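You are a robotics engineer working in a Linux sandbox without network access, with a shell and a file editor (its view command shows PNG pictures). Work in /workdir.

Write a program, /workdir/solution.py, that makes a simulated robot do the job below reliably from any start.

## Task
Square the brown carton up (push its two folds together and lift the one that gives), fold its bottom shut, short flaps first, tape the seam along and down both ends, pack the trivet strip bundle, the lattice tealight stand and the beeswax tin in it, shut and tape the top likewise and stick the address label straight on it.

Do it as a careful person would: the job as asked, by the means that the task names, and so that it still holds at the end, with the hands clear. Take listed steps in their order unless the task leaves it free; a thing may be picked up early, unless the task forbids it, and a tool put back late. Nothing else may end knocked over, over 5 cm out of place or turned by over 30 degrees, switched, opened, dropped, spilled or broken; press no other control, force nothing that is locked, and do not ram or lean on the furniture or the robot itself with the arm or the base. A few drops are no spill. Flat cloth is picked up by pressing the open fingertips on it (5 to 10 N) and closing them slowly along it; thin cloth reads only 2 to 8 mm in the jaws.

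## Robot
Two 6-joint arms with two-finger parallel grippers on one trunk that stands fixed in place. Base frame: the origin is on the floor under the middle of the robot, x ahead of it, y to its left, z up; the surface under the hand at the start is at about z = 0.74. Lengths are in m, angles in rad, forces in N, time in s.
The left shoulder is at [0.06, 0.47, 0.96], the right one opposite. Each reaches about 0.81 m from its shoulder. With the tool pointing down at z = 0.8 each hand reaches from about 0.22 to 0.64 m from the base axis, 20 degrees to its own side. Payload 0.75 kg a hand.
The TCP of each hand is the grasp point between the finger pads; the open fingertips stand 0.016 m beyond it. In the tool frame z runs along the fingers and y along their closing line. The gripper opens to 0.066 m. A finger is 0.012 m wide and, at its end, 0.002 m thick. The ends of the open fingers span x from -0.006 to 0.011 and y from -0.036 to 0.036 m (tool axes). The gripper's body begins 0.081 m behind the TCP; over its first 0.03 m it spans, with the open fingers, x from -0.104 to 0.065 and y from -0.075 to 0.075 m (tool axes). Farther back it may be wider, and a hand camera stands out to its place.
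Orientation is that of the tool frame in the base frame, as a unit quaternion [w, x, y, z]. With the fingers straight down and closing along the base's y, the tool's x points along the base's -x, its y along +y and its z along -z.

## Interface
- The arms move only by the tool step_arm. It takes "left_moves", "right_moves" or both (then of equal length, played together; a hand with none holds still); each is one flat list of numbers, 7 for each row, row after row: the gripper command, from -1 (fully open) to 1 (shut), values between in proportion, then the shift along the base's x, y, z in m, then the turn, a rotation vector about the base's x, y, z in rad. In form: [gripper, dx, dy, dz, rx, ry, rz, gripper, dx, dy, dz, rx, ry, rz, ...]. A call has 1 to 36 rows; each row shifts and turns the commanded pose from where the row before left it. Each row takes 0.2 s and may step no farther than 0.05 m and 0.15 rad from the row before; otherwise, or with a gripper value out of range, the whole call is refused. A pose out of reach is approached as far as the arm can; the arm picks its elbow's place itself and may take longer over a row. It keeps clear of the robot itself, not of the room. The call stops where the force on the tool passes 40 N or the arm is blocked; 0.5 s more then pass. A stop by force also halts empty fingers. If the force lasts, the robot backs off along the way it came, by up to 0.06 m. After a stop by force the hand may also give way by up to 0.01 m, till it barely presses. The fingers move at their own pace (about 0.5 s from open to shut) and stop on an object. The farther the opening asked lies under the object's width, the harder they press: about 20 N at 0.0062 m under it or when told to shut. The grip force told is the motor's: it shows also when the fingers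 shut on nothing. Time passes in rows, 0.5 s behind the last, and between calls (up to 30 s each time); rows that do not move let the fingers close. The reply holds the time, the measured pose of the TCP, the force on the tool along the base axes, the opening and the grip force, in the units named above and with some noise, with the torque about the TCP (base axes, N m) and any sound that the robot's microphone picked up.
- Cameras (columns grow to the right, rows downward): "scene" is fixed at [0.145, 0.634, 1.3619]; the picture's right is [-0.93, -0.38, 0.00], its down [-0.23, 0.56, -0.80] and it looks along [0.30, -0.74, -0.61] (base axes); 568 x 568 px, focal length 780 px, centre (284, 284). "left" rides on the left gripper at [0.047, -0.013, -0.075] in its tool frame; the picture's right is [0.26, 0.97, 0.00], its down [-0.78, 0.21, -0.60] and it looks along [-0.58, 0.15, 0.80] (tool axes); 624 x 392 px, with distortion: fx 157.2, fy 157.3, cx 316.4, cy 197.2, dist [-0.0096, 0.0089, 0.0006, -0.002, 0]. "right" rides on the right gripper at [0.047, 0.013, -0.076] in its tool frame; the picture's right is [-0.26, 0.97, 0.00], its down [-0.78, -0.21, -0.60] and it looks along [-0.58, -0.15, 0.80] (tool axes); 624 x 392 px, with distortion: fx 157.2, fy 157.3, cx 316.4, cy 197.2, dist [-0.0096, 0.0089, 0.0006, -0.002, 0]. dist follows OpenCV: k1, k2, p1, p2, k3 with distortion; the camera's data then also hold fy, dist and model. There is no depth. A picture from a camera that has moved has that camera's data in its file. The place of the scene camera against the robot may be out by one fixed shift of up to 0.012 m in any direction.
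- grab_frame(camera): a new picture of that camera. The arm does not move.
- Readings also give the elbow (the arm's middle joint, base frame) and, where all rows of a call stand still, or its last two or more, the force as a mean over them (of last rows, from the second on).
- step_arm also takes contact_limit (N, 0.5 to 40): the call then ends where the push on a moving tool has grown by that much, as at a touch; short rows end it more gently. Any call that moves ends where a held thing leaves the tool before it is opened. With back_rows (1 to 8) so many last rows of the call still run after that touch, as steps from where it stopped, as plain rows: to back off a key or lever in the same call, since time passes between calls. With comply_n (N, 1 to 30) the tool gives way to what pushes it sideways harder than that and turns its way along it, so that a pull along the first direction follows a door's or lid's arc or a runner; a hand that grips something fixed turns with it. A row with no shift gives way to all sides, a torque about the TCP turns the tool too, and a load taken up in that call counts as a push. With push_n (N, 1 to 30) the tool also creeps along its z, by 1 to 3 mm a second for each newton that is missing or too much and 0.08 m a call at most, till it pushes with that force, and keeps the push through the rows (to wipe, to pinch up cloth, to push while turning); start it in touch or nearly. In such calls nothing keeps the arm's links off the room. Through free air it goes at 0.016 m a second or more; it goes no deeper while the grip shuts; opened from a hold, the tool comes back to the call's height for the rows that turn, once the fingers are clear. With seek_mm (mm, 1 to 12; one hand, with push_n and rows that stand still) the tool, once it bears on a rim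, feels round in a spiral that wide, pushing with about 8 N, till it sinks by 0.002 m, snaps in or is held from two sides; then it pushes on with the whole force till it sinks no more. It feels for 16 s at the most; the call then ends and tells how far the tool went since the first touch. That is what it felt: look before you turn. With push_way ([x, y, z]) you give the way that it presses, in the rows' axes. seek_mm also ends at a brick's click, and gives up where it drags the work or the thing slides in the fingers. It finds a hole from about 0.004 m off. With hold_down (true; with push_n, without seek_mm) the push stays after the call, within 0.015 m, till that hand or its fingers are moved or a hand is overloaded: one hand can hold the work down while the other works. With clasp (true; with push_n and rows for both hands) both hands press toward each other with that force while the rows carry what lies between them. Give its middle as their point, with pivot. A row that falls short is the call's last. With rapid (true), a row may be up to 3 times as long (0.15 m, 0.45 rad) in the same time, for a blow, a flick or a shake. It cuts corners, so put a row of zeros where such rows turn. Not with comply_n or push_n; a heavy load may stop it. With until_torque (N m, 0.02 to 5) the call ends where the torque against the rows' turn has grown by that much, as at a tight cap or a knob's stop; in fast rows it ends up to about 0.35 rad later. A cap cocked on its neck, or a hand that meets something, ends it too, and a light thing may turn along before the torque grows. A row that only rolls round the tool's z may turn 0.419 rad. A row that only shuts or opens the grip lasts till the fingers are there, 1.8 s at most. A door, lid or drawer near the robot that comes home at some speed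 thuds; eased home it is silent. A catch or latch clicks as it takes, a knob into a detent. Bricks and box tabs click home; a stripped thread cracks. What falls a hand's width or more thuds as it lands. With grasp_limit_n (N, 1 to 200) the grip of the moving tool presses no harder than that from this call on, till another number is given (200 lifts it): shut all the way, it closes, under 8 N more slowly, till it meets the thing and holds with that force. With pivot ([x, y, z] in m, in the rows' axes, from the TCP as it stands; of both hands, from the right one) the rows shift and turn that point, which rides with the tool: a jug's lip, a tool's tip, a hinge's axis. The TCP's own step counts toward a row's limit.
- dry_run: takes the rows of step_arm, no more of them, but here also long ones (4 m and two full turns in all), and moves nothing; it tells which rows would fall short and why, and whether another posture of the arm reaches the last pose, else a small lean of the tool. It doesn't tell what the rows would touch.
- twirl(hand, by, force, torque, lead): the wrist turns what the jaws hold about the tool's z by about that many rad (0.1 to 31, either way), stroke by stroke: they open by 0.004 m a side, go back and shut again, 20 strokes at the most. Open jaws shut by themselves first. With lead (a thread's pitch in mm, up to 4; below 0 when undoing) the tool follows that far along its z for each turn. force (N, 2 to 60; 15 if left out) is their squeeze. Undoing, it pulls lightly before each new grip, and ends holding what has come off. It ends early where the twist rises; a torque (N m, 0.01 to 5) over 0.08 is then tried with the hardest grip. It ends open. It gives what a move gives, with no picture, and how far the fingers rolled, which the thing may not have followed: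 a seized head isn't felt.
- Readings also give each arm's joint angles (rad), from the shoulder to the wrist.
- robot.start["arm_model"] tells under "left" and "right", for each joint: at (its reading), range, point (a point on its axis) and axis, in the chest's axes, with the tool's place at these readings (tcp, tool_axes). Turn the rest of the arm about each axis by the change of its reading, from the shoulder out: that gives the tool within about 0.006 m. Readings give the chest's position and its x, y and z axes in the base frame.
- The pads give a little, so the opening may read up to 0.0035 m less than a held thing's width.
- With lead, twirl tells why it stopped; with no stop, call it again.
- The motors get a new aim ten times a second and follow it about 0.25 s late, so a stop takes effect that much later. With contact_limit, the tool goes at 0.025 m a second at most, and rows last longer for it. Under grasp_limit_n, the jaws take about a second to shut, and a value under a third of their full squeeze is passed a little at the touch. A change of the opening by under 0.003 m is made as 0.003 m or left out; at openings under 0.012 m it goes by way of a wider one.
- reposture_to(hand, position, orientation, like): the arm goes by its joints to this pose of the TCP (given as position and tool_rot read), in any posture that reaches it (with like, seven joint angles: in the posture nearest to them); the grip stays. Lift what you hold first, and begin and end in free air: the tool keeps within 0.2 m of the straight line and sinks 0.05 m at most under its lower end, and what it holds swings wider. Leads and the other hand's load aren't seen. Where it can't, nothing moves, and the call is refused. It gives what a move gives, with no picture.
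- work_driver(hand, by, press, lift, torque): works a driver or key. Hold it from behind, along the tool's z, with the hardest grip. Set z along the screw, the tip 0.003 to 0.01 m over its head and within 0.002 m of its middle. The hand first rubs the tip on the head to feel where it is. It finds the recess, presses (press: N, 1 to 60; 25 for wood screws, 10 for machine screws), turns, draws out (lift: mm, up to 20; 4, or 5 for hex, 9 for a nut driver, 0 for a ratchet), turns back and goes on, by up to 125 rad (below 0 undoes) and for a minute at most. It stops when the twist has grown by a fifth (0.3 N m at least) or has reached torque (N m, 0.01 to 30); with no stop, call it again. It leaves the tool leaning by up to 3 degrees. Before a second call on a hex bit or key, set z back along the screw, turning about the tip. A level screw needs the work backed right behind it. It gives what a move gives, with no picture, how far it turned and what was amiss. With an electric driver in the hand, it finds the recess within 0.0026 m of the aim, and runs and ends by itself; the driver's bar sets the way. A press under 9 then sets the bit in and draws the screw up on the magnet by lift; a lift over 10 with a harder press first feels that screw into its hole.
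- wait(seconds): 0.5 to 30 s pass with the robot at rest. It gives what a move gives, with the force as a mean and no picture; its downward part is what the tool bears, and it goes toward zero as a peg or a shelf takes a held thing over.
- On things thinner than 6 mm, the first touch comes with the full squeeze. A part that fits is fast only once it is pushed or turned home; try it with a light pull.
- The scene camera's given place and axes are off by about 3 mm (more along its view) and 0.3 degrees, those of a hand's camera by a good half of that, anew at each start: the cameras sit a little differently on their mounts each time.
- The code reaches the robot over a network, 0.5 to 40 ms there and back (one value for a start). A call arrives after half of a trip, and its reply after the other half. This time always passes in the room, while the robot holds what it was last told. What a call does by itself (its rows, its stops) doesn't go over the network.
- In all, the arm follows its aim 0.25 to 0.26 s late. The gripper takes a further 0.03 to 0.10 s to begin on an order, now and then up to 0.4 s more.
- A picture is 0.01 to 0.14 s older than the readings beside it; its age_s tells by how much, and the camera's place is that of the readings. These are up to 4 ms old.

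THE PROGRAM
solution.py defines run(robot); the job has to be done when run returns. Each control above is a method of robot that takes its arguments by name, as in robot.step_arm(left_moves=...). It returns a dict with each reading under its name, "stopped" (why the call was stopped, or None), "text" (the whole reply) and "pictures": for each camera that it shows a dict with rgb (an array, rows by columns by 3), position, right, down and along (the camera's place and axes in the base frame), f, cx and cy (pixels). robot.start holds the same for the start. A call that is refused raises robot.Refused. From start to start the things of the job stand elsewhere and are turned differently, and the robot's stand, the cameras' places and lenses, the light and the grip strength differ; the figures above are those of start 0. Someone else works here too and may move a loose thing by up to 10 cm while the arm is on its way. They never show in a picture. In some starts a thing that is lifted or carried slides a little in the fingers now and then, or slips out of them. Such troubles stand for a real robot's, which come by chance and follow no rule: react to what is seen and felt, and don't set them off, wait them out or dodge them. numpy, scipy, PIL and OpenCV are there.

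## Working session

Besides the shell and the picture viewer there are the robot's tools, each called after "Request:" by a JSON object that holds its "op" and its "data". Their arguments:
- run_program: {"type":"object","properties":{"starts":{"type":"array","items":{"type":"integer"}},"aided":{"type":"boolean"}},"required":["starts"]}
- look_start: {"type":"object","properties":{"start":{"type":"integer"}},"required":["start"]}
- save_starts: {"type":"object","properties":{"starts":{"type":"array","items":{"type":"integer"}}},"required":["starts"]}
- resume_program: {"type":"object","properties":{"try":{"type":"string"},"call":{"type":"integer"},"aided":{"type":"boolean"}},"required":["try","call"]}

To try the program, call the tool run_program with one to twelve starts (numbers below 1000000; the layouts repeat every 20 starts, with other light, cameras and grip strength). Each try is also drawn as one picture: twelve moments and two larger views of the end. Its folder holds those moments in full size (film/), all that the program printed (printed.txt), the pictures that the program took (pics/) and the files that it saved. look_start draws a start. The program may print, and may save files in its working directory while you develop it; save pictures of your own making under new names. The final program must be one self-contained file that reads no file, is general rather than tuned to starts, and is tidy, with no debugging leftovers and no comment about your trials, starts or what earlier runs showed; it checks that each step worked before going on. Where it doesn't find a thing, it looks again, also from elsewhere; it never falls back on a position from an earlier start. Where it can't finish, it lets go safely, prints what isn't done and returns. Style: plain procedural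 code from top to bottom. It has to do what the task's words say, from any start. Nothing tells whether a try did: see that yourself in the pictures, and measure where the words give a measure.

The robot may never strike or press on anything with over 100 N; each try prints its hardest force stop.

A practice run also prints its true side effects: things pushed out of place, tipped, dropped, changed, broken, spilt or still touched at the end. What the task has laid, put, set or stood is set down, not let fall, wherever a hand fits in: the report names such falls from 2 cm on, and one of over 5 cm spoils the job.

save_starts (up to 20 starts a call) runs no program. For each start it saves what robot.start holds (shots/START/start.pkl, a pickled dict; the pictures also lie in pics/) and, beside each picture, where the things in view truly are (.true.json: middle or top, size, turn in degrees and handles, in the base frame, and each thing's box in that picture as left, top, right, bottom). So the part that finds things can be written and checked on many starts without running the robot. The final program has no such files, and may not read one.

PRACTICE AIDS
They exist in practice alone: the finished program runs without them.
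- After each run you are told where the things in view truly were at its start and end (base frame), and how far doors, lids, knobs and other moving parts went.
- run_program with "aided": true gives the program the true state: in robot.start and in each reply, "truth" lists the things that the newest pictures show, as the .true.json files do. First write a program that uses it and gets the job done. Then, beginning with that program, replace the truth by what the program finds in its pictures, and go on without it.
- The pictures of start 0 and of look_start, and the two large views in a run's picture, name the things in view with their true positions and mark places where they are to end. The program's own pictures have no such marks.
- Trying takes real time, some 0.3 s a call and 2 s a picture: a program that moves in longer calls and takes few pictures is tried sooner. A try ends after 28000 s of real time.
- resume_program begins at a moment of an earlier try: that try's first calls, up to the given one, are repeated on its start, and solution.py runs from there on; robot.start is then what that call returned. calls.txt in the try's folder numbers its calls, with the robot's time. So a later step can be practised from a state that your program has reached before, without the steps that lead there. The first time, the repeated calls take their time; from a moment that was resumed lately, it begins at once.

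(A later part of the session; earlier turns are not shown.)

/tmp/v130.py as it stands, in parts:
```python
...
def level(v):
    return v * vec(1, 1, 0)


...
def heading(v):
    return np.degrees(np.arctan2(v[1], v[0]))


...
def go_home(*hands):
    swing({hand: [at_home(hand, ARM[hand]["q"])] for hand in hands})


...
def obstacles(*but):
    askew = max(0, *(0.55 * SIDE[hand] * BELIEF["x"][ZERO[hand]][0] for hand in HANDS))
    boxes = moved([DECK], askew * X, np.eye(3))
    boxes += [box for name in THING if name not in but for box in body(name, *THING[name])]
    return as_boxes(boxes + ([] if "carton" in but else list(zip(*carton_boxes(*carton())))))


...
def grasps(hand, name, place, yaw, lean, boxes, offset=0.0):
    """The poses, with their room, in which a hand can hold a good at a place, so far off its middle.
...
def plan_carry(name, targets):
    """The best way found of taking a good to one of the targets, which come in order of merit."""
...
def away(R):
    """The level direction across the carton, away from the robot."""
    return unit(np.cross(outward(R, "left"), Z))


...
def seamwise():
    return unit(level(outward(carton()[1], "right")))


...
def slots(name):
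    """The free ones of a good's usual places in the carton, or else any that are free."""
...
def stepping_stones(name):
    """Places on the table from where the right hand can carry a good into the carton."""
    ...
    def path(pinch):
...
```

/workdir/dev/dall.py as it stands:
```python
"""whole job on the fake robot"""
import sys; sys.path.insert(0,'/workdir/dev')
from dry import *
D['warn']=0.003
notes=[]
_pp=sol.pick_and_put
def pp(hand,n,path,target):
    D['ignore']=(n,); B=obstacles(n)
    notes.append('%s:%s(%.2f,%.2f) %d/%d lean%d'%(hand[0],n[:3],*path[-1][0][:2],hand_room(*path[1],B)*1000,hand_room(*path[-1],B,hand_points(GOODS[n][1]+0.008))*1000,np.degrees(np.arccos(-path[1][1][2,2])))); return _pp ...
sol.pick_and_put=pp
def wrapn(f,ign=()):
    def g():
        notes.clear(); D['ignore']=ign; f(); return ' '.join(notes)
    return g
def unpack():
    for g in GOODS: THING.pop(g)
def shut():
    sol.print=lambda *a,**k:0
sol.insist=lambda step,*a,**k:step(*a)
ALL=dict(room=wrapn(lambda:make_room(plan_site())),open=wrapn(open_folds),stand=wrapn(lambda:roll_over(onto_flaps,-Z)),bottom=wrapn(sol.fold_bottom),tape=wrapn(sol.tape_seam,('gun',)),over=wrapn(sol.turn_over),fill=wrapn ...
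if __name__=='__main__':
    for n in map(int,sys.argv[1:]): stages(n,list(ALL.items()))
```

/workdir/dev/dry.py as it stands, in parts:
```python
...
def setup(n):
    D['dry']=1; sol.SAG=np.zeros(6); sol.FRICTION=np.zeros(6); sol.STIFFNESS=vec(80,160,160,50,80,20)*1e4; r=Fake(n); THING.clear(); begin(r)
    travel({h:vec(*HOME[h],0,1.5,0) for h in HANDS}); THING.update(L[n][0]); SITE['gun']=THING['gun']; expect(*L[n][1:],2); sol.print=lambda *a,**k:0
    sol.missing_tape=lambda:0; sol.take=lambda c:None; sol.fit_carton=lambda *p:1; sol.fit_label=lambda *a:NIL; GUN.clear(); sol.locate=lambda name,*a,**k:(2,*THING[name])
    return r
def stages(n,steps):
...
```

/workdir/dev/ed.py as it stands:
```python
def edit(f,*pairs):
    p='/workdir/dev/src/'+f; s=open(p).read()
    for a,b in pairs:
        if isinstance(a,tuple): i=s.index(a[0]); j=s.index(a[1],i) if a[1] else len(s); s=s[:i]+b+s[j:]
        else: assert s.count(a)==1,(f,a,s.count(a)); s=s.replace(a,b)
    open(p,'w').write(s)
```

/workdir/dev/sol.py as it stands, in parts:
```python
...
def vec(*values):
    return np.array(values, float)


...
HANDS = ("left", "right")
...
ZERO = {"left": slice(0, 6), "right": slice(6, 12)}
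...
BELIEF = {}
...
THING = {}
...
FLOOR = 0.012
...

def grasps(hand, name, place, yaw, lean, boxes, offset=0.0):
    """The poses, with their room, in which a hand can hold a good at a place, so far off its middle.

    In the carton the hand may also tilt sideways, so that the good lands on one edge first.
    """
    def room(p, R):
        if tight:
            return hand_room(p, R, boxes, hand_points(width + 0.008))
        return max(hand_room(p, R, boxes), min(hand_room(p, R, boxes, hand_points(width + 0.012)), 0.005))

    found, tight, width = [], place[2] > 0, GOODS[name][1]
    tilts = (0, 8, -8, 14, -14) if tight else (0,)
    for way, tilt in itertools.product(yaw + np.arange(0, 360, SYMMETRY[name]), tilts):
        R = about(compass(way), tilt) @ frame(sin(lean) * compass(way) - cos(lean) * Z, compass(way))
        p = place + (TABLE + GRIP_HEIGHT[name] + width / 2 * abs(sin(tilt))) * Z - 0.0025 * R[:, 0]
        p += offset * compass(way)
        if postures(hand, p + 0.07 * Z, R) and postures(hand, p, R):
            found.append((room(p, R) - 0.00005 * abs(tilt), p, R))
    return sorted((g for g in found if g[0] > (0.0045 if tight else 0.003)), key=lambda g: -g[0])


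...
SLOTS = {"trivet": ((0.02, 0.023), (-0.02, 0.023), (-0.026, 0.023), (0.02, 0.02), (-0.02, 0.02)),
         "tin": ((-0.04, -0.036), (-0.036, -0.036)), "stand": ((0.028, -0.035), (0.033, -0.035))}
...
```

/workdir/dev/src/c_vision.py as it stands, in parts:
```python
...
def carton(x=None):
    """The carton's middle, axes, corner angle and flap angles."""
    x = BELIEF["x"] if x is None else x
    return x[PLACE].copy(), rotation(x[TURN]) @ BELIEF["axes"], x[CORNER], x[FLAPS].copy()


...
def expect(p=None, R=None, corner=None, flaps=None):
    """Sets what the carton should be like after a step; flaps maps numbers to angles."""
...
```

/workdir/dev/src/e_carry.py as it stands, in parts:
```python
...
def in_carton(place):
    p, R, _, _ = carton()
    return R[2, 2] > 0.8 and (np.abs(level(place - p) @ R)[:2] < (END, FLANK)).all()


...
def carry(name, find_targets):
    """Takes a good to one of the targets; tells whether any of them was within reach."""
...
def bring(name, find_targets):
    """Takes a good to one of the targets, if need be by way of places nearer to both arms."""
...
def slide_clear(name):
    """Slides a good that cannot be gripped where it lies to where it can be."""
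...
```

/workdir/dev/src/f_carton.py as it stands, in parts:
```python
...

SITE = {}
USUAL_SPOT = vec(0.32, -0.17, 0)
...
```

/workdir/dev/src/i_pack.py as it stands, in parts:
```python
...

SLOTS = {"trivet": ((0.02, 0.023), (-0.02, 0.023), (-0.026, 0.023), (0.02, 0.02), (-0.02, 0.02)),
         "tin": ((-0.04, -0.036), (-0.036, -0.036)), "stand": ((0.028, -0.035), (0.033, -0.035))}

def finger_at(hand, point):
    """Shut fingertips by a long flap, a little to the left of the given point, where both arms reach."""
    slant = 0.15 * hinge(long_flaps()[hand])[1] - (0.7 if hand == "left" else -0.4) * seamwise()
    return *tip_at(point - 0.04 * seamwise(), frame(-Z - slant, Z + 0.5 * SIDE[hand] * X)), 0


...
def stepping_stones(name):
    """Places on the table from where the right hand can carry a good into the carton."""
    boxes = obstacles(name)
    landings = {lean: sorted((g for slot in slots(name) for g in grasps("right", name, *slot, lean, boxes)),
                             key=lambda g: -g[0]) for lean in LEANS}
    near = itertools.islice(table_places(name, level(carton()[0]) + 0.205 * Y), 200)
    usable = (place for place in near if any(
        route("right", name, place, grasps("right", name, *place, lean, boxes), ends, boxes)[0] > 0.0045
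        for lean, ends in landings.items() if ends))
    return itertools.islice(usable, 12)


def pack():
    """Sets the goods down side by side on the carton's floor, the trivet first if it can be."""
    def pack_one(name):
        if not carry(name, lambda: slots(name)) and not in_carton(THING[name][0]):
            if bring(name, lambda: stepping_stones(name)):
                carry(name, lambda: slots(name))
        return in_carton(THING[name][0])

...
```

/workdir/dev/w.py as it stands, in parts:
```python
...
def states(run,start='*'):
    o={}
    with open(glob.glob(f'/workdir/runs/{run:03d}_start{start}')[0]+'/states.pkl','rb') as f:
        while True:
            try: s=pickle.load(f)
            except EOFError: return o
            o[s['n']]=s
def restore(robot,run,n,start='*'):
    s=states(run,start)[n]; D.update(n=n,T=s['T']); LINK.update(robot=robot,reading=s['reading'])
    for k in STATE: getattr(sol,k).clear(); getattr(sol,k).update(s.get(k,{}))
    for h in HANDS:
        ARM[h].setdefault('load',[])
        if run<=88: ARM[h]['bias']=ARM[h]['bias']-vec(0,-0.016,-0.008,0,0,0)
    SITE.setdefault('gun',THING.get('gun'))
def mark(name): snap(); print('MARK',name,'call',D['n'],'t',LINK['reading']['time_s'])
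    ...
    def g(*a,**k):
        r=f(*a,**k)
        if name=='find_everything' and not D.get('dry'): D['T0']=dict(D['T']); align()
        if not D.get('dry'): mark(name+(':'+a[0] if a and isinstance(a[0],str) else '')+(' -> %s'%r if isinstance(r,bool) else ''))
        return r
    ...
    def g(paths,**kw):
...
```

View /tmp/m.png

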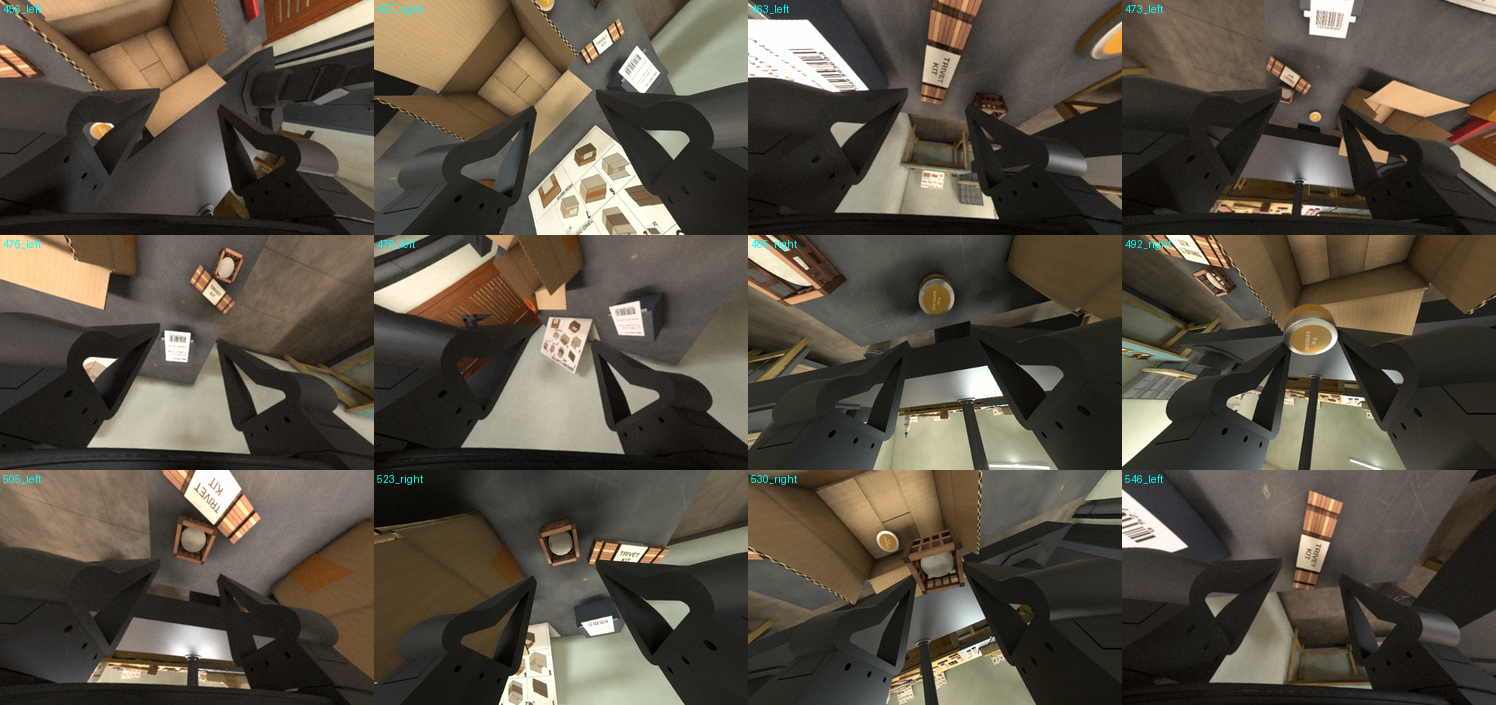

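```bash
cd /workdir; cat > /tmp/q.py <<'E'
import sys; sys.path.insert(0,'/workdir/dev')
from dry import *
r=setup(19); S=states(131,'79')[411]
for k in ('BELIEF','THING','SITE'): getattr(sol,k).update(S[k])
p,R,c,f=carton()
def rel(a,b): return level(carton()[0])+a*seamwise()+b*away(carton()[1])+FLOOR*Z
for dx,dy in ((0,0),(0.007,0.001),(-0.007,0),(0.01,0.01),(0.01,-0.01)):
  expect(p+vec(dx,dy,0),R)
  for inside in ((),('tin',),('tin','stand')):
    THING['tin']=(rel(*SLOTS['tin'][0]) if 'tin' in inside else vec(.5,.1,0),0); THING['stand']=(rel(*SLOTS['stand'][0]) if 'stand' in inside else vec(.4,.2,0),90); THING['trivet']=vec(.32,.035,0),0
    B=obstacles('trivet'); sl=slots('trivet')
    print(dx,dy,inside,len(sl),{(l,o):[round(g[0][0]*1000,1) if g else 0 for g in (grasps('right','trivet',*s,l,B,o) for s in sl)] for l in (0,10,20,-10,-20) for o in (0,) if any(grasps('right','trivet',*s,l,B,o) for s in sl)}, plan_carry('trivet',sl) is not None, len(list(stepping_stones('trivet'))))
E
python3 /tmp/q.py | sed 's/np.float64//g; s/[()]//g'; sed -n '/^def hand_boxes/,/^$/p' dev/src/c_vision.py
```

```text
0 0  5 {0, 0: [7.2, 7.2, 7.2, 5.9, 6.0], -20, 0: [4.6, 4.6, 4.6, 4.8, 4.8]} True 12
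0 0 'tin', 5 {0, 0: [7.2, 4.6, 0, 5.9, 0], -20, 0: [4.6, 0, 0, 4.8, 0]} True 12
0 0 'tin', 'stand' 5 {} False 0
0.007 0.001  5 {0, 0: [7.2, 7.2, 7.2, 5.9, 6.0], -20, 0: [4.6, 4.6, 4.6, 4.8, 4.8]} True 12
0.007 0.001 'tin', 5 {0, 0: [7.2, 4.6, 0, 5.9, 0], -20, 0: [4.6, 0, 0, 4.8, 0]} True 12
0.007 0.001 'tin', 'stand' 5 {} False 0
-0.007 0  5 {0, 0: [7.2, 7.2, 7.2, 5.9, 6.0], -20, 0: [4.6, 4.6, 4.6, 4.8, 4.8]} True 12
-0.007 0 'tin', 5 {0, 0: [7.2, 4.6, 0, 5.9, 0], -20, 0: [4.6, 0, 0, 4.8, 0]} True 12
-0.007 0 'tin', 'stand' 5 {} False 0
0.01 0.01  5 {0, 0: [7.2, 7.2, 7.2, 5.9, 6.0], -20, 0: [4.6, 4.6, 4.6, 4.8, 4.8]} True 12
0.01 0.01 'tin', 5 {0, 0: [7.2, 4.6, 0, 5.9, 0], -20, 0: [4.6, 0, 0, 4.8, 0]} True 12
0.01 0.01 'tin', 'stand' 5 {} False 0
0.01 -0.01  5 {0, 0: [7.2, 7.2, 7.2, 5.9, 6.0], -20, 0: [4.6, 4.6, 4.6, 4.8, 4.8]} True 12
0.01 -0.01 'tin', 5 {0, 0: [7.2, 4.6, 0, 5.9, 0], -20, 0: [4.6, 0, 0, 4.8, 0]} True 12
0.01 -0.01 'tin', 'stand' 5 {} False 0
def hand_boxes(gap):
    """The fingers and the body of a gripper, in its tool's axes."""
    fingers = [(vec(0.002, s * (gap / 2 + thickness - 0.001), z), vec(width, thickness, length))
               for s in (1, -1) for z, length, width, thickness in FINGER]
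    return [(middle, np.eye(3), half) for middle, half in fingers + BODY]
```

```bash
cd /workdir; cat > /tmp/q.py <<'E'
import sys; sys.path.insert(0,'/workdir/dev')
from dry import *
import inspect
exec(inspect.getsource(sol.grasps).replace('(0.0045 if tight else 0.003)','-1').replace('def grasps','def G'),sol.__dict__)
r=setup(19); S=states(131,'79')[411]
for k in ('BELIEF','THING','SITE'): getattr(sol,k).update(S[k])
p,R,c,f=carton()
def rel(a,b): return level(carton()[0])+a*seamwise()+b*away(carton()[1])+FLOOR*Z
print(sol.FINGER, sol.BODY)
for ts,ss in (((-0.04,-0.036),(0.028,-0.035)),((-0.04,-0.036),(0.033,-0.035)),((-0.04,-0.036),(0.042,-0.037)),((-0.05,-0.037),(0.033,-0.035)),(None,(0.028,-0.035))):
    THING['tin']=(rel(*ts) if ts else vec(.5,.2,0),0); THING['stand']=(rel(*ss),90); THING['trivet']=vec(.32,.035,0),0
    B=obstacles('trivet'); print(ts,ss)
    for l in (0,-20):
        print('  lean',l,[round(max(g[0] for g in sol.G('right','trivet',rel(a,0.023),heading(seamwise()),l,B))*1000,1) for a in (0.02,0.01,0,-0.006,-0.012,-0.02,-0.026)])
THING['stand']=vec(.4,.2,0),0
for n,L in (('stand',(0.028,0.033,0.038,0.043,0.05)),('tin',(-0.036,-0.04,-0.045,-0.05,-0.055))):
  THING['tin']=vec(.5,.2,0),0
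  for l in (0,10,-10,20,-20): print(n,l,[round(max([g[0] for g in sol.G('right',n,rel(a,-0.036),heading(seamwise()),l,obstacles(n))]+[-1])*1000,1) for a in L])
E
python3 /tmp/q.py | sed 's/np.float64//g; s/[()]//g'
```

```text
0.004, 0.012, 0.01, 0.0035, -0.021, 0.013, 0.017, 0.007, -0.046, 0.012, 0.023, 0.0095, -0.07, 0.012, 0.025, 0.012 [array[ 0.   ,  0.   , -0.098], array[0.022, 0.075, 0.017], array[ 0.045,  0.   , -0.1  ], array[0.02 , 0.035, 0.022], array[-0.05 ,  0.   , -0.135], array[0.054, 0.035, 0.03 ], array[ 0.   ,  0.   , -0.165], array[0.04, 0.04, 0.05]]
-0.04, -0.036 0.028, -0.035
  lean 0 [-3.0, -3.0, -2.6, -2.0, -2.0, 4.3, 3.4]
  lean -20 [-4.3, -3.1, -2.6, -1.7, -1.7, 0.2, 2.7]
-0.04, -0.036 0.033, -0.035
  lean 0 [-3.0, -3.0, -2.2, -2.0, 1.9, 4.6, 3.4]
  lean -20 [-3.0, -3.1, -1.5, -1.7, -1.5, 2.0, 2.7]
-0.04, -0.036 0.042, -0.037
  lean 0 [-2.0, -2.0, -1.7, 3.9, 7.2, 4.6, 3.4]
  lean -20 [-2.1, -2.1, 2.4, 0.2, 3.0, 2.8, 2.7]
-0.05, -0.037 0.033, -0.035
  lean 0 [-3.0, -3.0, -2.2, -2.0, 1.9, 7.2, 7.0]
  lean -20 [-3.0, -3.1, -1.5, -1.7, -1.5, 2.0, 4.6]
None 0.028, -0.035
  lean 0 [-3.0, -3.0, -2.6, -2.0, -2.0, 4.3, 7.2]
  lean -20 [-4.3, -3.1, -2.6, -1.7, -1.7, 0.2, 2.9]
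stand 0 [7.9, 7.9, 4.6, 4.5, 1.4]
stand 10 [16.1, 16.1, 11.9, 6.9, 1.4]
stand -10 [16.0, 16.0, 12.2, 7.2, 1.4]
stand 20 [-1.4, -1.4, -1.4, -1.4, -1.4]
stand -20 [18.0, 15.7, 10.7, 5.7, 1.5]
tin 0 [-0.8, 1.3, -0.6, 1.3, -0.8]
tin 10 [3.3, 1.5, 1.1, 1.5, -0.2]
tin -10 [6.3, 6.3, 4.9, 1.6, -0.3]
tin 20 [-1.3, -0.4, -0.5, -0.4, -1.6]
tin -20 [10.8, 8.6, 3.6, 1.4, -0.2]
```

```bash
cd /workdir; python3 - <<'E'
s=open('/tmp/q.py').read().split("print(sol.FINGER")[0]+'''
THING['tin']=(rel(-0.04,-0.036),0); THING['stand']=(rel(0.028,-0.035),90); THING['trivet']=vec(.32,.035,0),0
B=obstacles('trivet')
for b in (0.023,0.025,0.027,0.029):
    print(b,[[round(max(g[0] for g in sol.G('right','trivet',rel(a,b),heading(seamwise()),l,B))*1000,1) for a in (-0.018,-0.021,-0.024,-0.027)] for l in (0,-10,-20)])
'''
open('/tmp/q2.py','w').write(s)
E
python3 /tmp/q2.py | sed 's/np.float64//g; s/[()]//g'
```

```text
0.023 [[2.3, 4.2, 3.4, 3.3], [3.4, 0.4, -1.3, -0.2], [-0.6, 0.2, 1.0, 2.7]]
0.025 [[2.3, 5.2, 4.9, 4.9], [3.5, 0.5, -1.3, -0.2], [-0.6, 0.2, 1.1, 3.6]]
0.027 [[2.4, 3.8, 3.8, 3.8], [3.2, 0.5, -1.3, -0.2], [-0.6, 0.2, 1.1, 2.8]]
0.029 [[2.1, 4.9, 4.9, 4.9], [3.2, 0.5, -1.3, -0.2], [-0.6, -0.2, 0.6, 2.8]]
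```

```bash
cd /workdir; python3 - <<'E'
import sys; sys.path.insert(0,'/workdir/dev')
from ed import edit
edit('i_pack.py',
('''(-0.026, 0.023), (0.02, 0.02), (-0.02, 0.02)),''','''(-0.023, 0.025), (0.02, 0.02), (-0.02, 0.02)),'''),
('''boxes), ends, boxes)[0] > 0.0045''','''boxes), ends, boxes)[0] > SITE["room"]'''),
(('''    def pack_one(name):''',None),'''    def pack_one(name, room):
        SITE["room"] = room
        if not carry(name, lambda: slots(name)) and not in_carton(THING[name][0]):
            if bring(name, lambda: stepping_stones(name)):
                carry(name, lambda: slots(name))
        return in_carton(THING[name][0])

    def pack_any(names):
        return any(pack_one(name, room) for room in (0.0045, 0.003, 0.0015) for name in names)

    go_home(*HANDS)
    for _ in SLOTS:
        waiting = [name for name in SLOTS if not in_carton(THING[name][0])]
        if waiting and not pack_any(waiting):
            slide_clear(waiting[0])
            if not pack_any(waiting[:1]):
                raise RuntimeError(f"the {waiting[0]} cannot be brought into the carton")


'''))
edit('e_carry.py',('(0.0045 if tight else 0.003)','(SITE["room"] if tight else 0.003)'))
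edit('f_carton.py',('SITE = {}','SITE = {"room": 0.0045}'))
E
sed -i "s/    SITE.setdefault('gun',THING.get('gun'))/    SITE.setdefault('gun',THING.get('gun')); SITE.setdefault('room',0.0045)/" dev/w.py; dev/final; cat > /tmp/q.py <<'E'
import sys; sys.path.insert(0,'/workdir/dev')
from dall import *
S=states(131,'79')[411]
rng=np.random.default_rng(1)
for k in range(6):
    def f():
        for n in ('BELIEF','THING','SITE'): getattr(sol,n).update({a:(b.copy() if hasattr(b,'copy') else b) for a,b in S[n].items()})
        BELIEF['x'][ZERO['left']]=0; BELIEF['x'][ZERO['right']]=0
        rel=lambda a,b: level(carton()[0])+a*seamwise()+b*away(carton()[1])+FLOOR*Z+level(rng.normal(0,0.002,3))
        THING['tin']=rel(-0.04,-0.036),0; THING['stand']=rel(0.028,-0.035),90; THING['trivet']=vec(.39,.15,0),45
        sol.pack(); print(SITE['room'],end=' ')
    stages(19,[('fill',wrapn(f))])
E
python3 /tmp/q.py | cut -c1-220
```

```text
0.0045 19 |fill room 4r lim 0.21 r 0.59 hh 267 body 10 l:tri(0.30,0.03) 42/21 lean0 r:tri(0.35,-0.15) 21/5 lean0 (6s)
0.0045 19 |fill room 6r lim 0.21 r 0.59 hh 267 body 10 l:tri(0.30,0.03) 42/21 lean0 r:tri(0.35,-0.15) 21/5 lean0 (6s)
0.0045 19 |fill room 6r lim 0.21 r 0.59 hh 267 body 10 l:tri(0.30,0.03) 42/21 lean0 r:tri(0.35,-0.15) 21/5 lean0 (6s)
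0.0045 19 |fill room 5r lim 0.21 r 0.59 hh 267 body 10 l:tri(0.30,0.03) 42/21 lean0 r:tri(0.35,-0.15) 21/5 lean0 (6s)
0.0045 19 |fill room 7r lim 0.21 r 0.59 hh 267 body 10 l:tri(0.30,0.03) 42/21 lean0 r:tri(0.35,-0.15) 21/5 lean0 (7s)
19 fill FAIL 'fallen trivet' [('f', 11), ('pack', 2276)] (10s)
```

```bash
cd /workdir; cat dev/src/h_tape.py
```

```text
# ---------------------------------------------------------------- taping
# The gun's x runs along its handle to its head and its y toward its roll. It is gripped from
# above as it lies, and swings down in the fingers as it is lifted. While it is held, GUN has
# its place in the tool's axes and how far it is turned there.

ROLLER, ROLLER_RADIUS = vec(0.235, -0.0335, 0), 0.012
GUN_BOXES = [(NIL, np.eye(3), vec(0.058, 0.0095, 0.0135)),
             *[(vec(0.13, 0.028, 0), about(Z, a), vec(0.053, 0.0105, 0.024)) for a in np.arange(0, 180, 22.5)],
             (vec(0.155, 0.005, -0.027), np.eye(3), vec(0.085, 0.03, 0.002))]


def in_hand(state):
    return state[:3], rotation(state[3:]) @ np.column_stack([Z, Y, -X])


def measure_gun(first=False):
    """Fits the gun's handle and roll to a picture from the hand that holds it."""
    def model(y):
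        return seen_from(as_boxes(moved(moved(GUN_BOXES, *in_hand(guess + y)), *pose("right"))), *camera_pose(picture))

    box, place, direction = edge_points(as_boxes(GUN_BOXES)[2], 0.003)
    edges = [column[(box == 0) | (box < 9) & (direction[:, 0] == 0)] for column in (box, place, direction)]
    picture = take("right")
    for widening, swung in ((1, 0), (2.5, 0), (2.5, -0.18), (2.5, 0.18), (4, 0))[first:]:
        guess = GUN["state"] + vec(0, 0, 0, 0, swung, 0)
        spread = vec(0.002 * widening, 0.001, 0.003 * widening, 0.06, 0.05 * widening, 0.015)
        fit = max((fit_edges(picture, picture["card"], edges, model, np.diag(spread ** 2)) for _ in range(5)),
                  key=lambda f: f["score"])
        if opening("right") > 0.015 and fit["share"] > 0.62:
            GUN["state"] = guess + fit["y"]
            return
    raise RuntimeError("the tape gun is not in the hand as it should be")


def gun_arc(rise, head=0.244, length=0.252, lean=20):
    """The pose of the hand that holds the gun's handle while its head rests on the table."""
    place, way, upturned = THING["gun"][0], compass(THING["gun"][1]), LIE.get("gun") == "fallen gun"
    height = TABLE + 0.015 + (0.007 if upturned else 0.014) * cos(rise) + length * sin(rise)
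    p = place + (head - length * cos(rise)) * way + height * Z
    lean = min(lean, 400 * (p[0] - 0.24))
    return p, frame(sin(lean) * way - cos(lean) * Z, way if upturned else -way)


def drawn_in(p):
    """A point nearer to the robot, from where the hanging gun gets past the leaflet."""
    return vec(min(p[0], 0.36), *p[1:])


def gun_lift(first_lean):
    return [gun_arc(rise, 0.244 - 0.0015 * rise, lean=np.interp(rise, (20, 70), (first_lean, 20)))
            for rise in range(0, 73, 4)]


def gun_lean(offset=NIL):
    """The room, and the lean of the hand, with which the handle is best gripped and lifted."""
    def room(lean):
        arc = [(p + offset, R) for p, R in gun_lift(lean)]
        return min(*(hand_room(*aim, boxes, hand_points(0.05)) for aim in arc[::2]), 0.2 * (arc[0][0][0] - 0.27),
                   hand_room(*arc[0], head, hand_points(0.05)), 0.006, 0.1 * best_posture("right", arc)[0] + 0.006)

    boxes, head = obstacles("gun"), as_boxes(moved(body("gun", *THING["gun"])[1:], offset, np.eye(3)))
    return max(((room(lean), lean) for lean in (20, 0, 35, -20)), key=lambda rated: rated[0])


def take_gun():
    """Grips the handle and lifts it till the gun hangs."""
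    room, lean = gun_lean()
    arc = gun_lift(lean)
    if room < -0.008:
        raise RuntimeError("the tape gun lies where it cannot be gripped")
    reach({"right": [(arc[0][0] + 0.1 * Z, arc[0][1], OPEN), *arc]})
    upturned = LIE.get("gun") == "fallen gun"
    GUN["state"] = vec(0.01, 0, 0.015, 0, 0.12, 0) if upturned else vec(-0.006, 0, 0.016, 0, -0.05, 0)
    if not refind("gun", [take("right")], "handle" if upturned else "gun", within=0.03):
        raise RuntimeError("the tape gun has been moved")
    arc = gun_lift(lean)
    go({"right": (arc[0][0] + 0.04 * Z, arc[0][1], 0.05)})
    settle("right", within=0.002)
    go({"right": arc[0]}, step=0.015)
    go({"right": (None, None, 0)}, still=3)
    play({"right": arc}, free=False)
    shift({"right": 0.07 * Z}, step=0.012, still=2)
    THING["gun"], LIE["gun"] = SITE["gun"], "gun"
    measure_gun(first=True)


def hang_gun():
    """Draws the lifted gun in, and leans the hand after it if it has not swung down far enough."""
    lacking = min(GUN["state"][4] + 0.11, 0)
    go({"right": (drawn_in(ARM["right"]["p"]), ARM["right"]["R"] @ rotation(lacking * Y))}, step=0.025)
    GUN["state"] = GUN["state"] - vec(0, 0, 0, 0, 0.7 * lacking, 0)
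    measure_gun()


def put_gun():
    p, R = in_hand(GUN["state"])
    arc = [gun_arc(rise, 0.244, (p + R @ ROLLER)[2] + 0.01, 20 + rise / 6) for rise in range(76, -1, -4)]
    over = postures("right", drawn_in(arc[0][0]) + 0.04 * Z, arc[0][1])[int(ARM["right"]["q"][4] < 0)]
    swing({"right": [over]}, pace=0.1)
    go({"right": (arc[0][0] + 0.04 * Z,)}, step=0.02)
    go({"right": arc[0]}, step=0.01, free=False)
    play({"right": arc}, free=False)
    go({"right": (None, None, 0.05)}, still=2)
    GUN.clear()
    shift({"right": 0.1 * Z}, step=0.02)


def drag_gun():
    """Slides the gun by its roll to where the handle can be gripped; tells whether that could be done."""
    def merit(way):
        astray = np.linalg.norm(THING["gun"][0] + way - SITE["gun"][0])
        return gun_lean(way)[0] + gun_lean(0.7 * way)[0] - 0.01 * astray

    roll = level(body("gun", *THING["gun"])[1][0]) + (TABLE + 0.058) * Z
    ways = [way for way in sliding_ways("gun", (0.07, 0.13, 0.2))
            if 0.28 < (roll + way)[0] < 0.6 and (roll + way)[1] > SITE["gun"][0][1] - 0.08]
    return slide("gun", roll, sorted(ways, key=merit)[::-1], 0.044, 10)


def lay_gun_flat():
    """Takes a gun that stands on its roll by the top of the roll and tips it onto its side near its place."""
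    def tipped(lean, side, back=0.0):
        R = frame(sin(lean) * Y - cos(lean) * Z, side * X)
        return edge + 0.025 * (cos(lean) * Y + sin(lean) * Z) - (0.099 + back) * R[:, 2], R

    def plan(side, turn):
        grip = place + (TABLE + 0.097) * Z, frame(-Z, side * compass(yaw))
        return carry_path(grip, tipped(0, side), 1.07, turn), [tipped(lean, side) for lean in range(4, 69, 4)]

    (place, yaw), edge = THING["gun"], vec(0.44, SITE["gun"][0][1] + 0.12, TABLE)
    side, turn = max(itertools.product((-1, 1), (-yaw % 360, -yaw % -360)),
                     key=lambda choice: best_posture("right", sum(plan(*choice), []))[0] - abs(choice[1]) / 2000)
    path, tipping = plan(side, turn)
    reach({"right": [(path[0][0] + 0.05 * Z - 0.02 * path[0][1][:, 0], path[0][1], OPEN), *path, *tipping]})
    merit, seen, _ = best_match("roll", [take("right")], (place, 0.03, 0.03), 0.002, [yaw])
    place = seen + (place - seen) @ compass(yaw) * compass(yaw)
    path, tipping = plan(side, turn)
    print('   roll',merit,place,hand_room(*path[1], obstacles("gun")))
    if merit < LOOKS["roll"][0]:
        raise RuntimeError("the tape gun's roll is not where it seemed to be")
    go({"right": (path[1][0] + 0.035 * Z,)})
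    settle("right", within=0.002)
    go({"right": path[1]}, step=0.005, free=False)
    go({"right": (None, None, 0)}, still=3)
    go({"right": path[2]}, step=0.015, free=False)
    play({"right": path[3:-1]})
    go({"right": path[-1]}, step=0.015, free=False)
    play({"right": tipping}, free=False)
    go({"right": (None, None, OPEN)}, still=3)
    go({"right": tipped(68, side, 0.07)}, step=0.01)
    shift({"right": 0.1 * Z})
    THING["gun"] = level(edge) - vec(0.11, 0.1, 0), 0


def fetch_gun():
    """Brings a gun that has been dropped or moved back to its place."""
    for _ in range(4):
        search_for("gun")
        if LIE["gun"] in ON_ROLL:
            lay_gun_flat()
        elif gun_lean()[0] > 0.002 or not drag_gun():
            take_gun()
            return put_gun()
    raise RuntimeError("the tape gun could not be brought back")


def on_seam(ahead, up):
    """The point so far to the right of the upper seam's middle and so high above it."""
    return carton()[0] + ahead * seamwise() + (LID + up) * Z


def seamwise():
    return unit(level(outward(carton()[1], "right")))


def gun_aim(ahead, up, lean, push=NIL):
    """Puts the roller's middle at a point by the seam, with the handle leaning to the right."""
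    head, roll = -cos(lean) * Z - sin(lean) * seamwise(), sin(lean) * Z - cos(lean) * seamwise()
    p, axes = in_hand(GUN["state"])
    swung = unit(axes[:, 0] * vec(1, 0, 1))
    R = np.column_stack([head, roll, np.cross(head, roll)]) @ np.array([swung, Y, np.cross(swung, Y)])
    return on_seam(ahead, up) - R @ (p + axes @ ROLLER), R, 0, push


def holding_aim(ahead, up, push=NIL):
    """Puts the left fingertips on both sides of a point by the seam."""
    return *tip_at(on_seam(ahead, up), frame(seamwise() - Z, Z)), 0.054, push


def hold_flaps():
    reach({"left": [(*holding_aim(-0.1, 0.08)[:2], OPEN), holding_aim(-0.08, 0), holding_aim(-0.13, -0.05)]})
    look("left", slide=0.001)
    go({"left": holding_aim(-0.08, 0.055)})
    settle("left", within=0.002)
    for up, force in ((0.035, 1), (0.02, 5), (0.002, 9)):
        go({"left": holding_aim(-0.08, up, -force * Z)}, step=0.008, free=False)
    expect(flaps=dict.fromkeys(upper_flaps(), 90))
    look("left", slide=0.003)
    if fingertips("left")[2] > on_seam(0, 0.008)[2]:
        raise RuntimeError("the long flaps would not lie flat")


def tape_along(force):
    """Rolls from the middle of the seam out over its right end."""
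    go({"right": gun_aim(0.02, 0.04, 18)}, step=0.02)
    measure_gun()
    go({"right": gun_aim(-0.002, 0.024, 18)}, step=0.015)
    settle("right", within=0.002)
    go({"right": gun_aim(-0.002, ROLLER_RADIUS, 18, -2 * Z)}, step=0.005, free=False)
    go({"right": gun_aim(-0.002, ROLLER_RADIUS, 18, -force * Z)}, still=1)
    up = ROLLER_RADIUS + lag("right")[2]
    play({"right": [gun_aim(x, up, 18 - 60 * x, -force * Z) for x in np.r_[-0.002, -0.002:0.135:0.005]]})
    go({"right": gun_aim(0.15, 0.015, 20)}, step=0.01, free=False)


def tape_down(force):
    """Rolls down the right end wall while the left hand backs the other one."""
    def aims(depth, back, push):
        return {"left": holding_aim(-END - 0.006 - back, -0.036, push * seamwise()),
                "right": gun_aim(END + ROLLER_RADIUS + back + felt, -depth, 88, -push * seamwise())}

    felt = 0
    go({"right": gun_aim(0.15, 0.01, 55)})
    go({"right": aims(0.012, 0.022, 0)["right"]})
    go({"left": holding_aim(-0.08, 0.015)}, free=False)
    go({"left": holding_aim(-0.135, 0.015)})
    go({"left": aims(0, 0.012, 0)["left"]})
    for depth in (0.019, 0.015):
        measure_gun()
        go(aims(depth, 0.009, 0), step=0.01, free=False)
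        settle(*HANDS, within=0.002)
        go(aims(depth, 0, 1), step=0.004, free=False)
        go(aims(depth, 0, force), still=1)
        felt += (lag("right") - lag("left")) @ seamwise()
    measure_gun()
    go(aims(0.05, 0, force), step=0.004)
    go(aims(0.045, 0.02, 0), step=0.01, free=False)
    go({"right": gun_aim(0.22, -0.02, 50)}, step=0.02)


def bare_spots():
    """Looks which pieces of the seam's right half, and of the wall below it, show no tape."""
    picture = look("right", slide=0.004)[0]
    across = np.cross(Z, seamwise()) * vec(-0.045, 0.045, -0.015, -0.006, 0.006, 0.015)[:, None]
    middles = [on_seam(x, 0) for x in np.arange(0.009, END, 0.0184)] + [on_seam(END, -z) for z in (0.013, 0.028, 0.044)]
    eye, axes = camera_pose(picture)
    rgb = lookup(picture["rgb"].astype("f4") + 3, project(picture, (np.array(middles)[:, None] + across - eye) @ axes))
    warmth = np.log(rgb[..., 0] / rgb[..., 2])
    print('   tape',(np.sort(warmth[:, 2:])[:, -2] - warmth[:, :2].min(1)).round(2))
    return np.sort(warmth[:, 2:])[:, -2] - warmth[:, :2].min(1) < 0.2


def missing_tape():
    """How many pieces look bare from two sides, as glare can hide the tape from one."""
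    bare = bare_spots()
    if bare.any():
        shift({"right": 0.06 * X}, step=0.02)
        bare &= bare_spots()
    return np.count_nonzero(bare)


def tape_half():
    """Tapes the right half of the upper seam and down the end wall, again if tape is missing."""
    go_home(*HANDS)
    for force in (7.5, 9, 10.5):
        hold_flaps()
        if not GUN:
            take_gun()
            hang_gun()
        go({"right": gun_aim(0.28, 0.04, 8)}, step=0.025)
        tape_along(force)
        tape_down(force)
        go({"right": gun_aim(0.29, TABLE + 0.05 - on_seam(0, 0)[2], 8), "left": holding_aim(-0.16, 0.06)}, step=0.02)
        bare = missing_tape()
        if not bare:
            break
    put_gun()
    if bare > 1:
        raise RuntimeError("the tape would not stick")
```

```bash
cd /workdir; python3 - <<'E'
import sys; sys.path.insert(0,'/workdir/dev')
from ed import edit
edit('i_pack.py',
(('SLOTS = {','def finger_at'),'''SLOTS = {"trivet": ((0.02, 0.023), (-0.02, 0.023), (-0.014, 0.024), (-0.023, 0.025), (0.02, 0.02), (-0.02, 0.02)),
         "tin": ((-0.04, -0.036), (-0.036, -0.036)), "stand": ((0.037, -0.035),)}


'''))
E
dev/final; sed -i 's/rel(0.028,-0.035)/rel(0.037,-0.035)/; s/range(6)/range(12)/' /tmp/q.py; python3 /tmp/q.py | cut -c1-7,60-220; dev/dsum > /tmp/after.txt; diff /tmp/before.txt /tmp/after.txt; cat /tmp/a1.txt /tmp/a2.txt | sort -n | grep -o "r:sta(0.2\S* \S* lean[0-9]*" | cut -d' ' -f2,3 | tr '\n' ' '
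```

```text
0.0045 (0.32,0.03) 42/21 lean0 r:tri(0.35,-0.16) 21/6 lean9 (6s)
0.0045 (0.32,0.03) 42/21 lean0 r:tri(0.35,-0.16) 21/6 lean9 (6s)
0.0045 (0.32,0.03) 42/21 lean0 r:tri(0.35,-0.16) 21/6 lean9 (6s)
0.0045 (0.32,0.03) 42/21 lean0 r:tri(0.35,-0.16) 21/6 lean9 (6s)
0.0045 (0.32,0.03) 42/21 lean0 r:tri(0.35,-0.16) 21/6 lean9 (6s)
0.003 1e:2264/carry:1299/pick_and_put:1344 l:tri(0.28,0.04) 42/31 lean0 r:tri(0.35,-0.16) 31/4 lean0 (5s)
0.0045 (0.32,0.03) 42/21 lean0 r:tri(0.35,-0.16) 21/6 lean9 (6s)
0.0045 (0.32,0.03) 42/21 lean0 r:tri(0.35,-0.16) 21/6 lean9 (6s)
0.0045 (0.32,0.03) 42/21 lean0 r:tri(0.35,-0.16) 21/6 lean9 (6s)
0.0045 (0.32,0.03) 42/21 lean0 r:tri(0.35,-0.16) 21/5 lean9 (5s)
0.0045 (0.32,0.03) 42/21 lean0 r:tri(0.35,-0.16) 21/6 lean9 (6s)
0.0045 (0.32,0.03) 42/21 lean0 r:tri(0.35,-0.16) 21/6 lean9 (6s)
3c3
<      fill room -3r lim 0.18 r 0.59 hh 25 body 3 @fill:2481/unsplay:2226    
---
>      fill room -3r lim 0.18 r 0.59 hh 25 body 3 @fill:2485/unsplay:2226    
11c11
<      over room -4l lim 0.00 r 0.46 hh 200 body 79 @turn_over:2472/roll_over:1697 fill[l:tri r:tri r:tin l:sta r:sta]
---
>      over room -4l lim 0.00 r 0.46 hh 200 body 79 @turn_over:2476/roll_over:1697 fill[l:tri r:tri r:tin l:sta r:sta]
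14/14 lean9 6/12 lean19 19/14 lean9 29/14 lean9 18/14 lean9 17/14 lean9 25/14 lean9 20/14 lean9 27/14 lean9 22/14 lean9 30/14 lean9 24/14 lean9 15/14 lean9 19/14 lean9 13/14 lean9 31/14 lean9 51/16 lean19 28/14 lean9 16/14 lean9 17/14 lean9 19/14 lean9 
```

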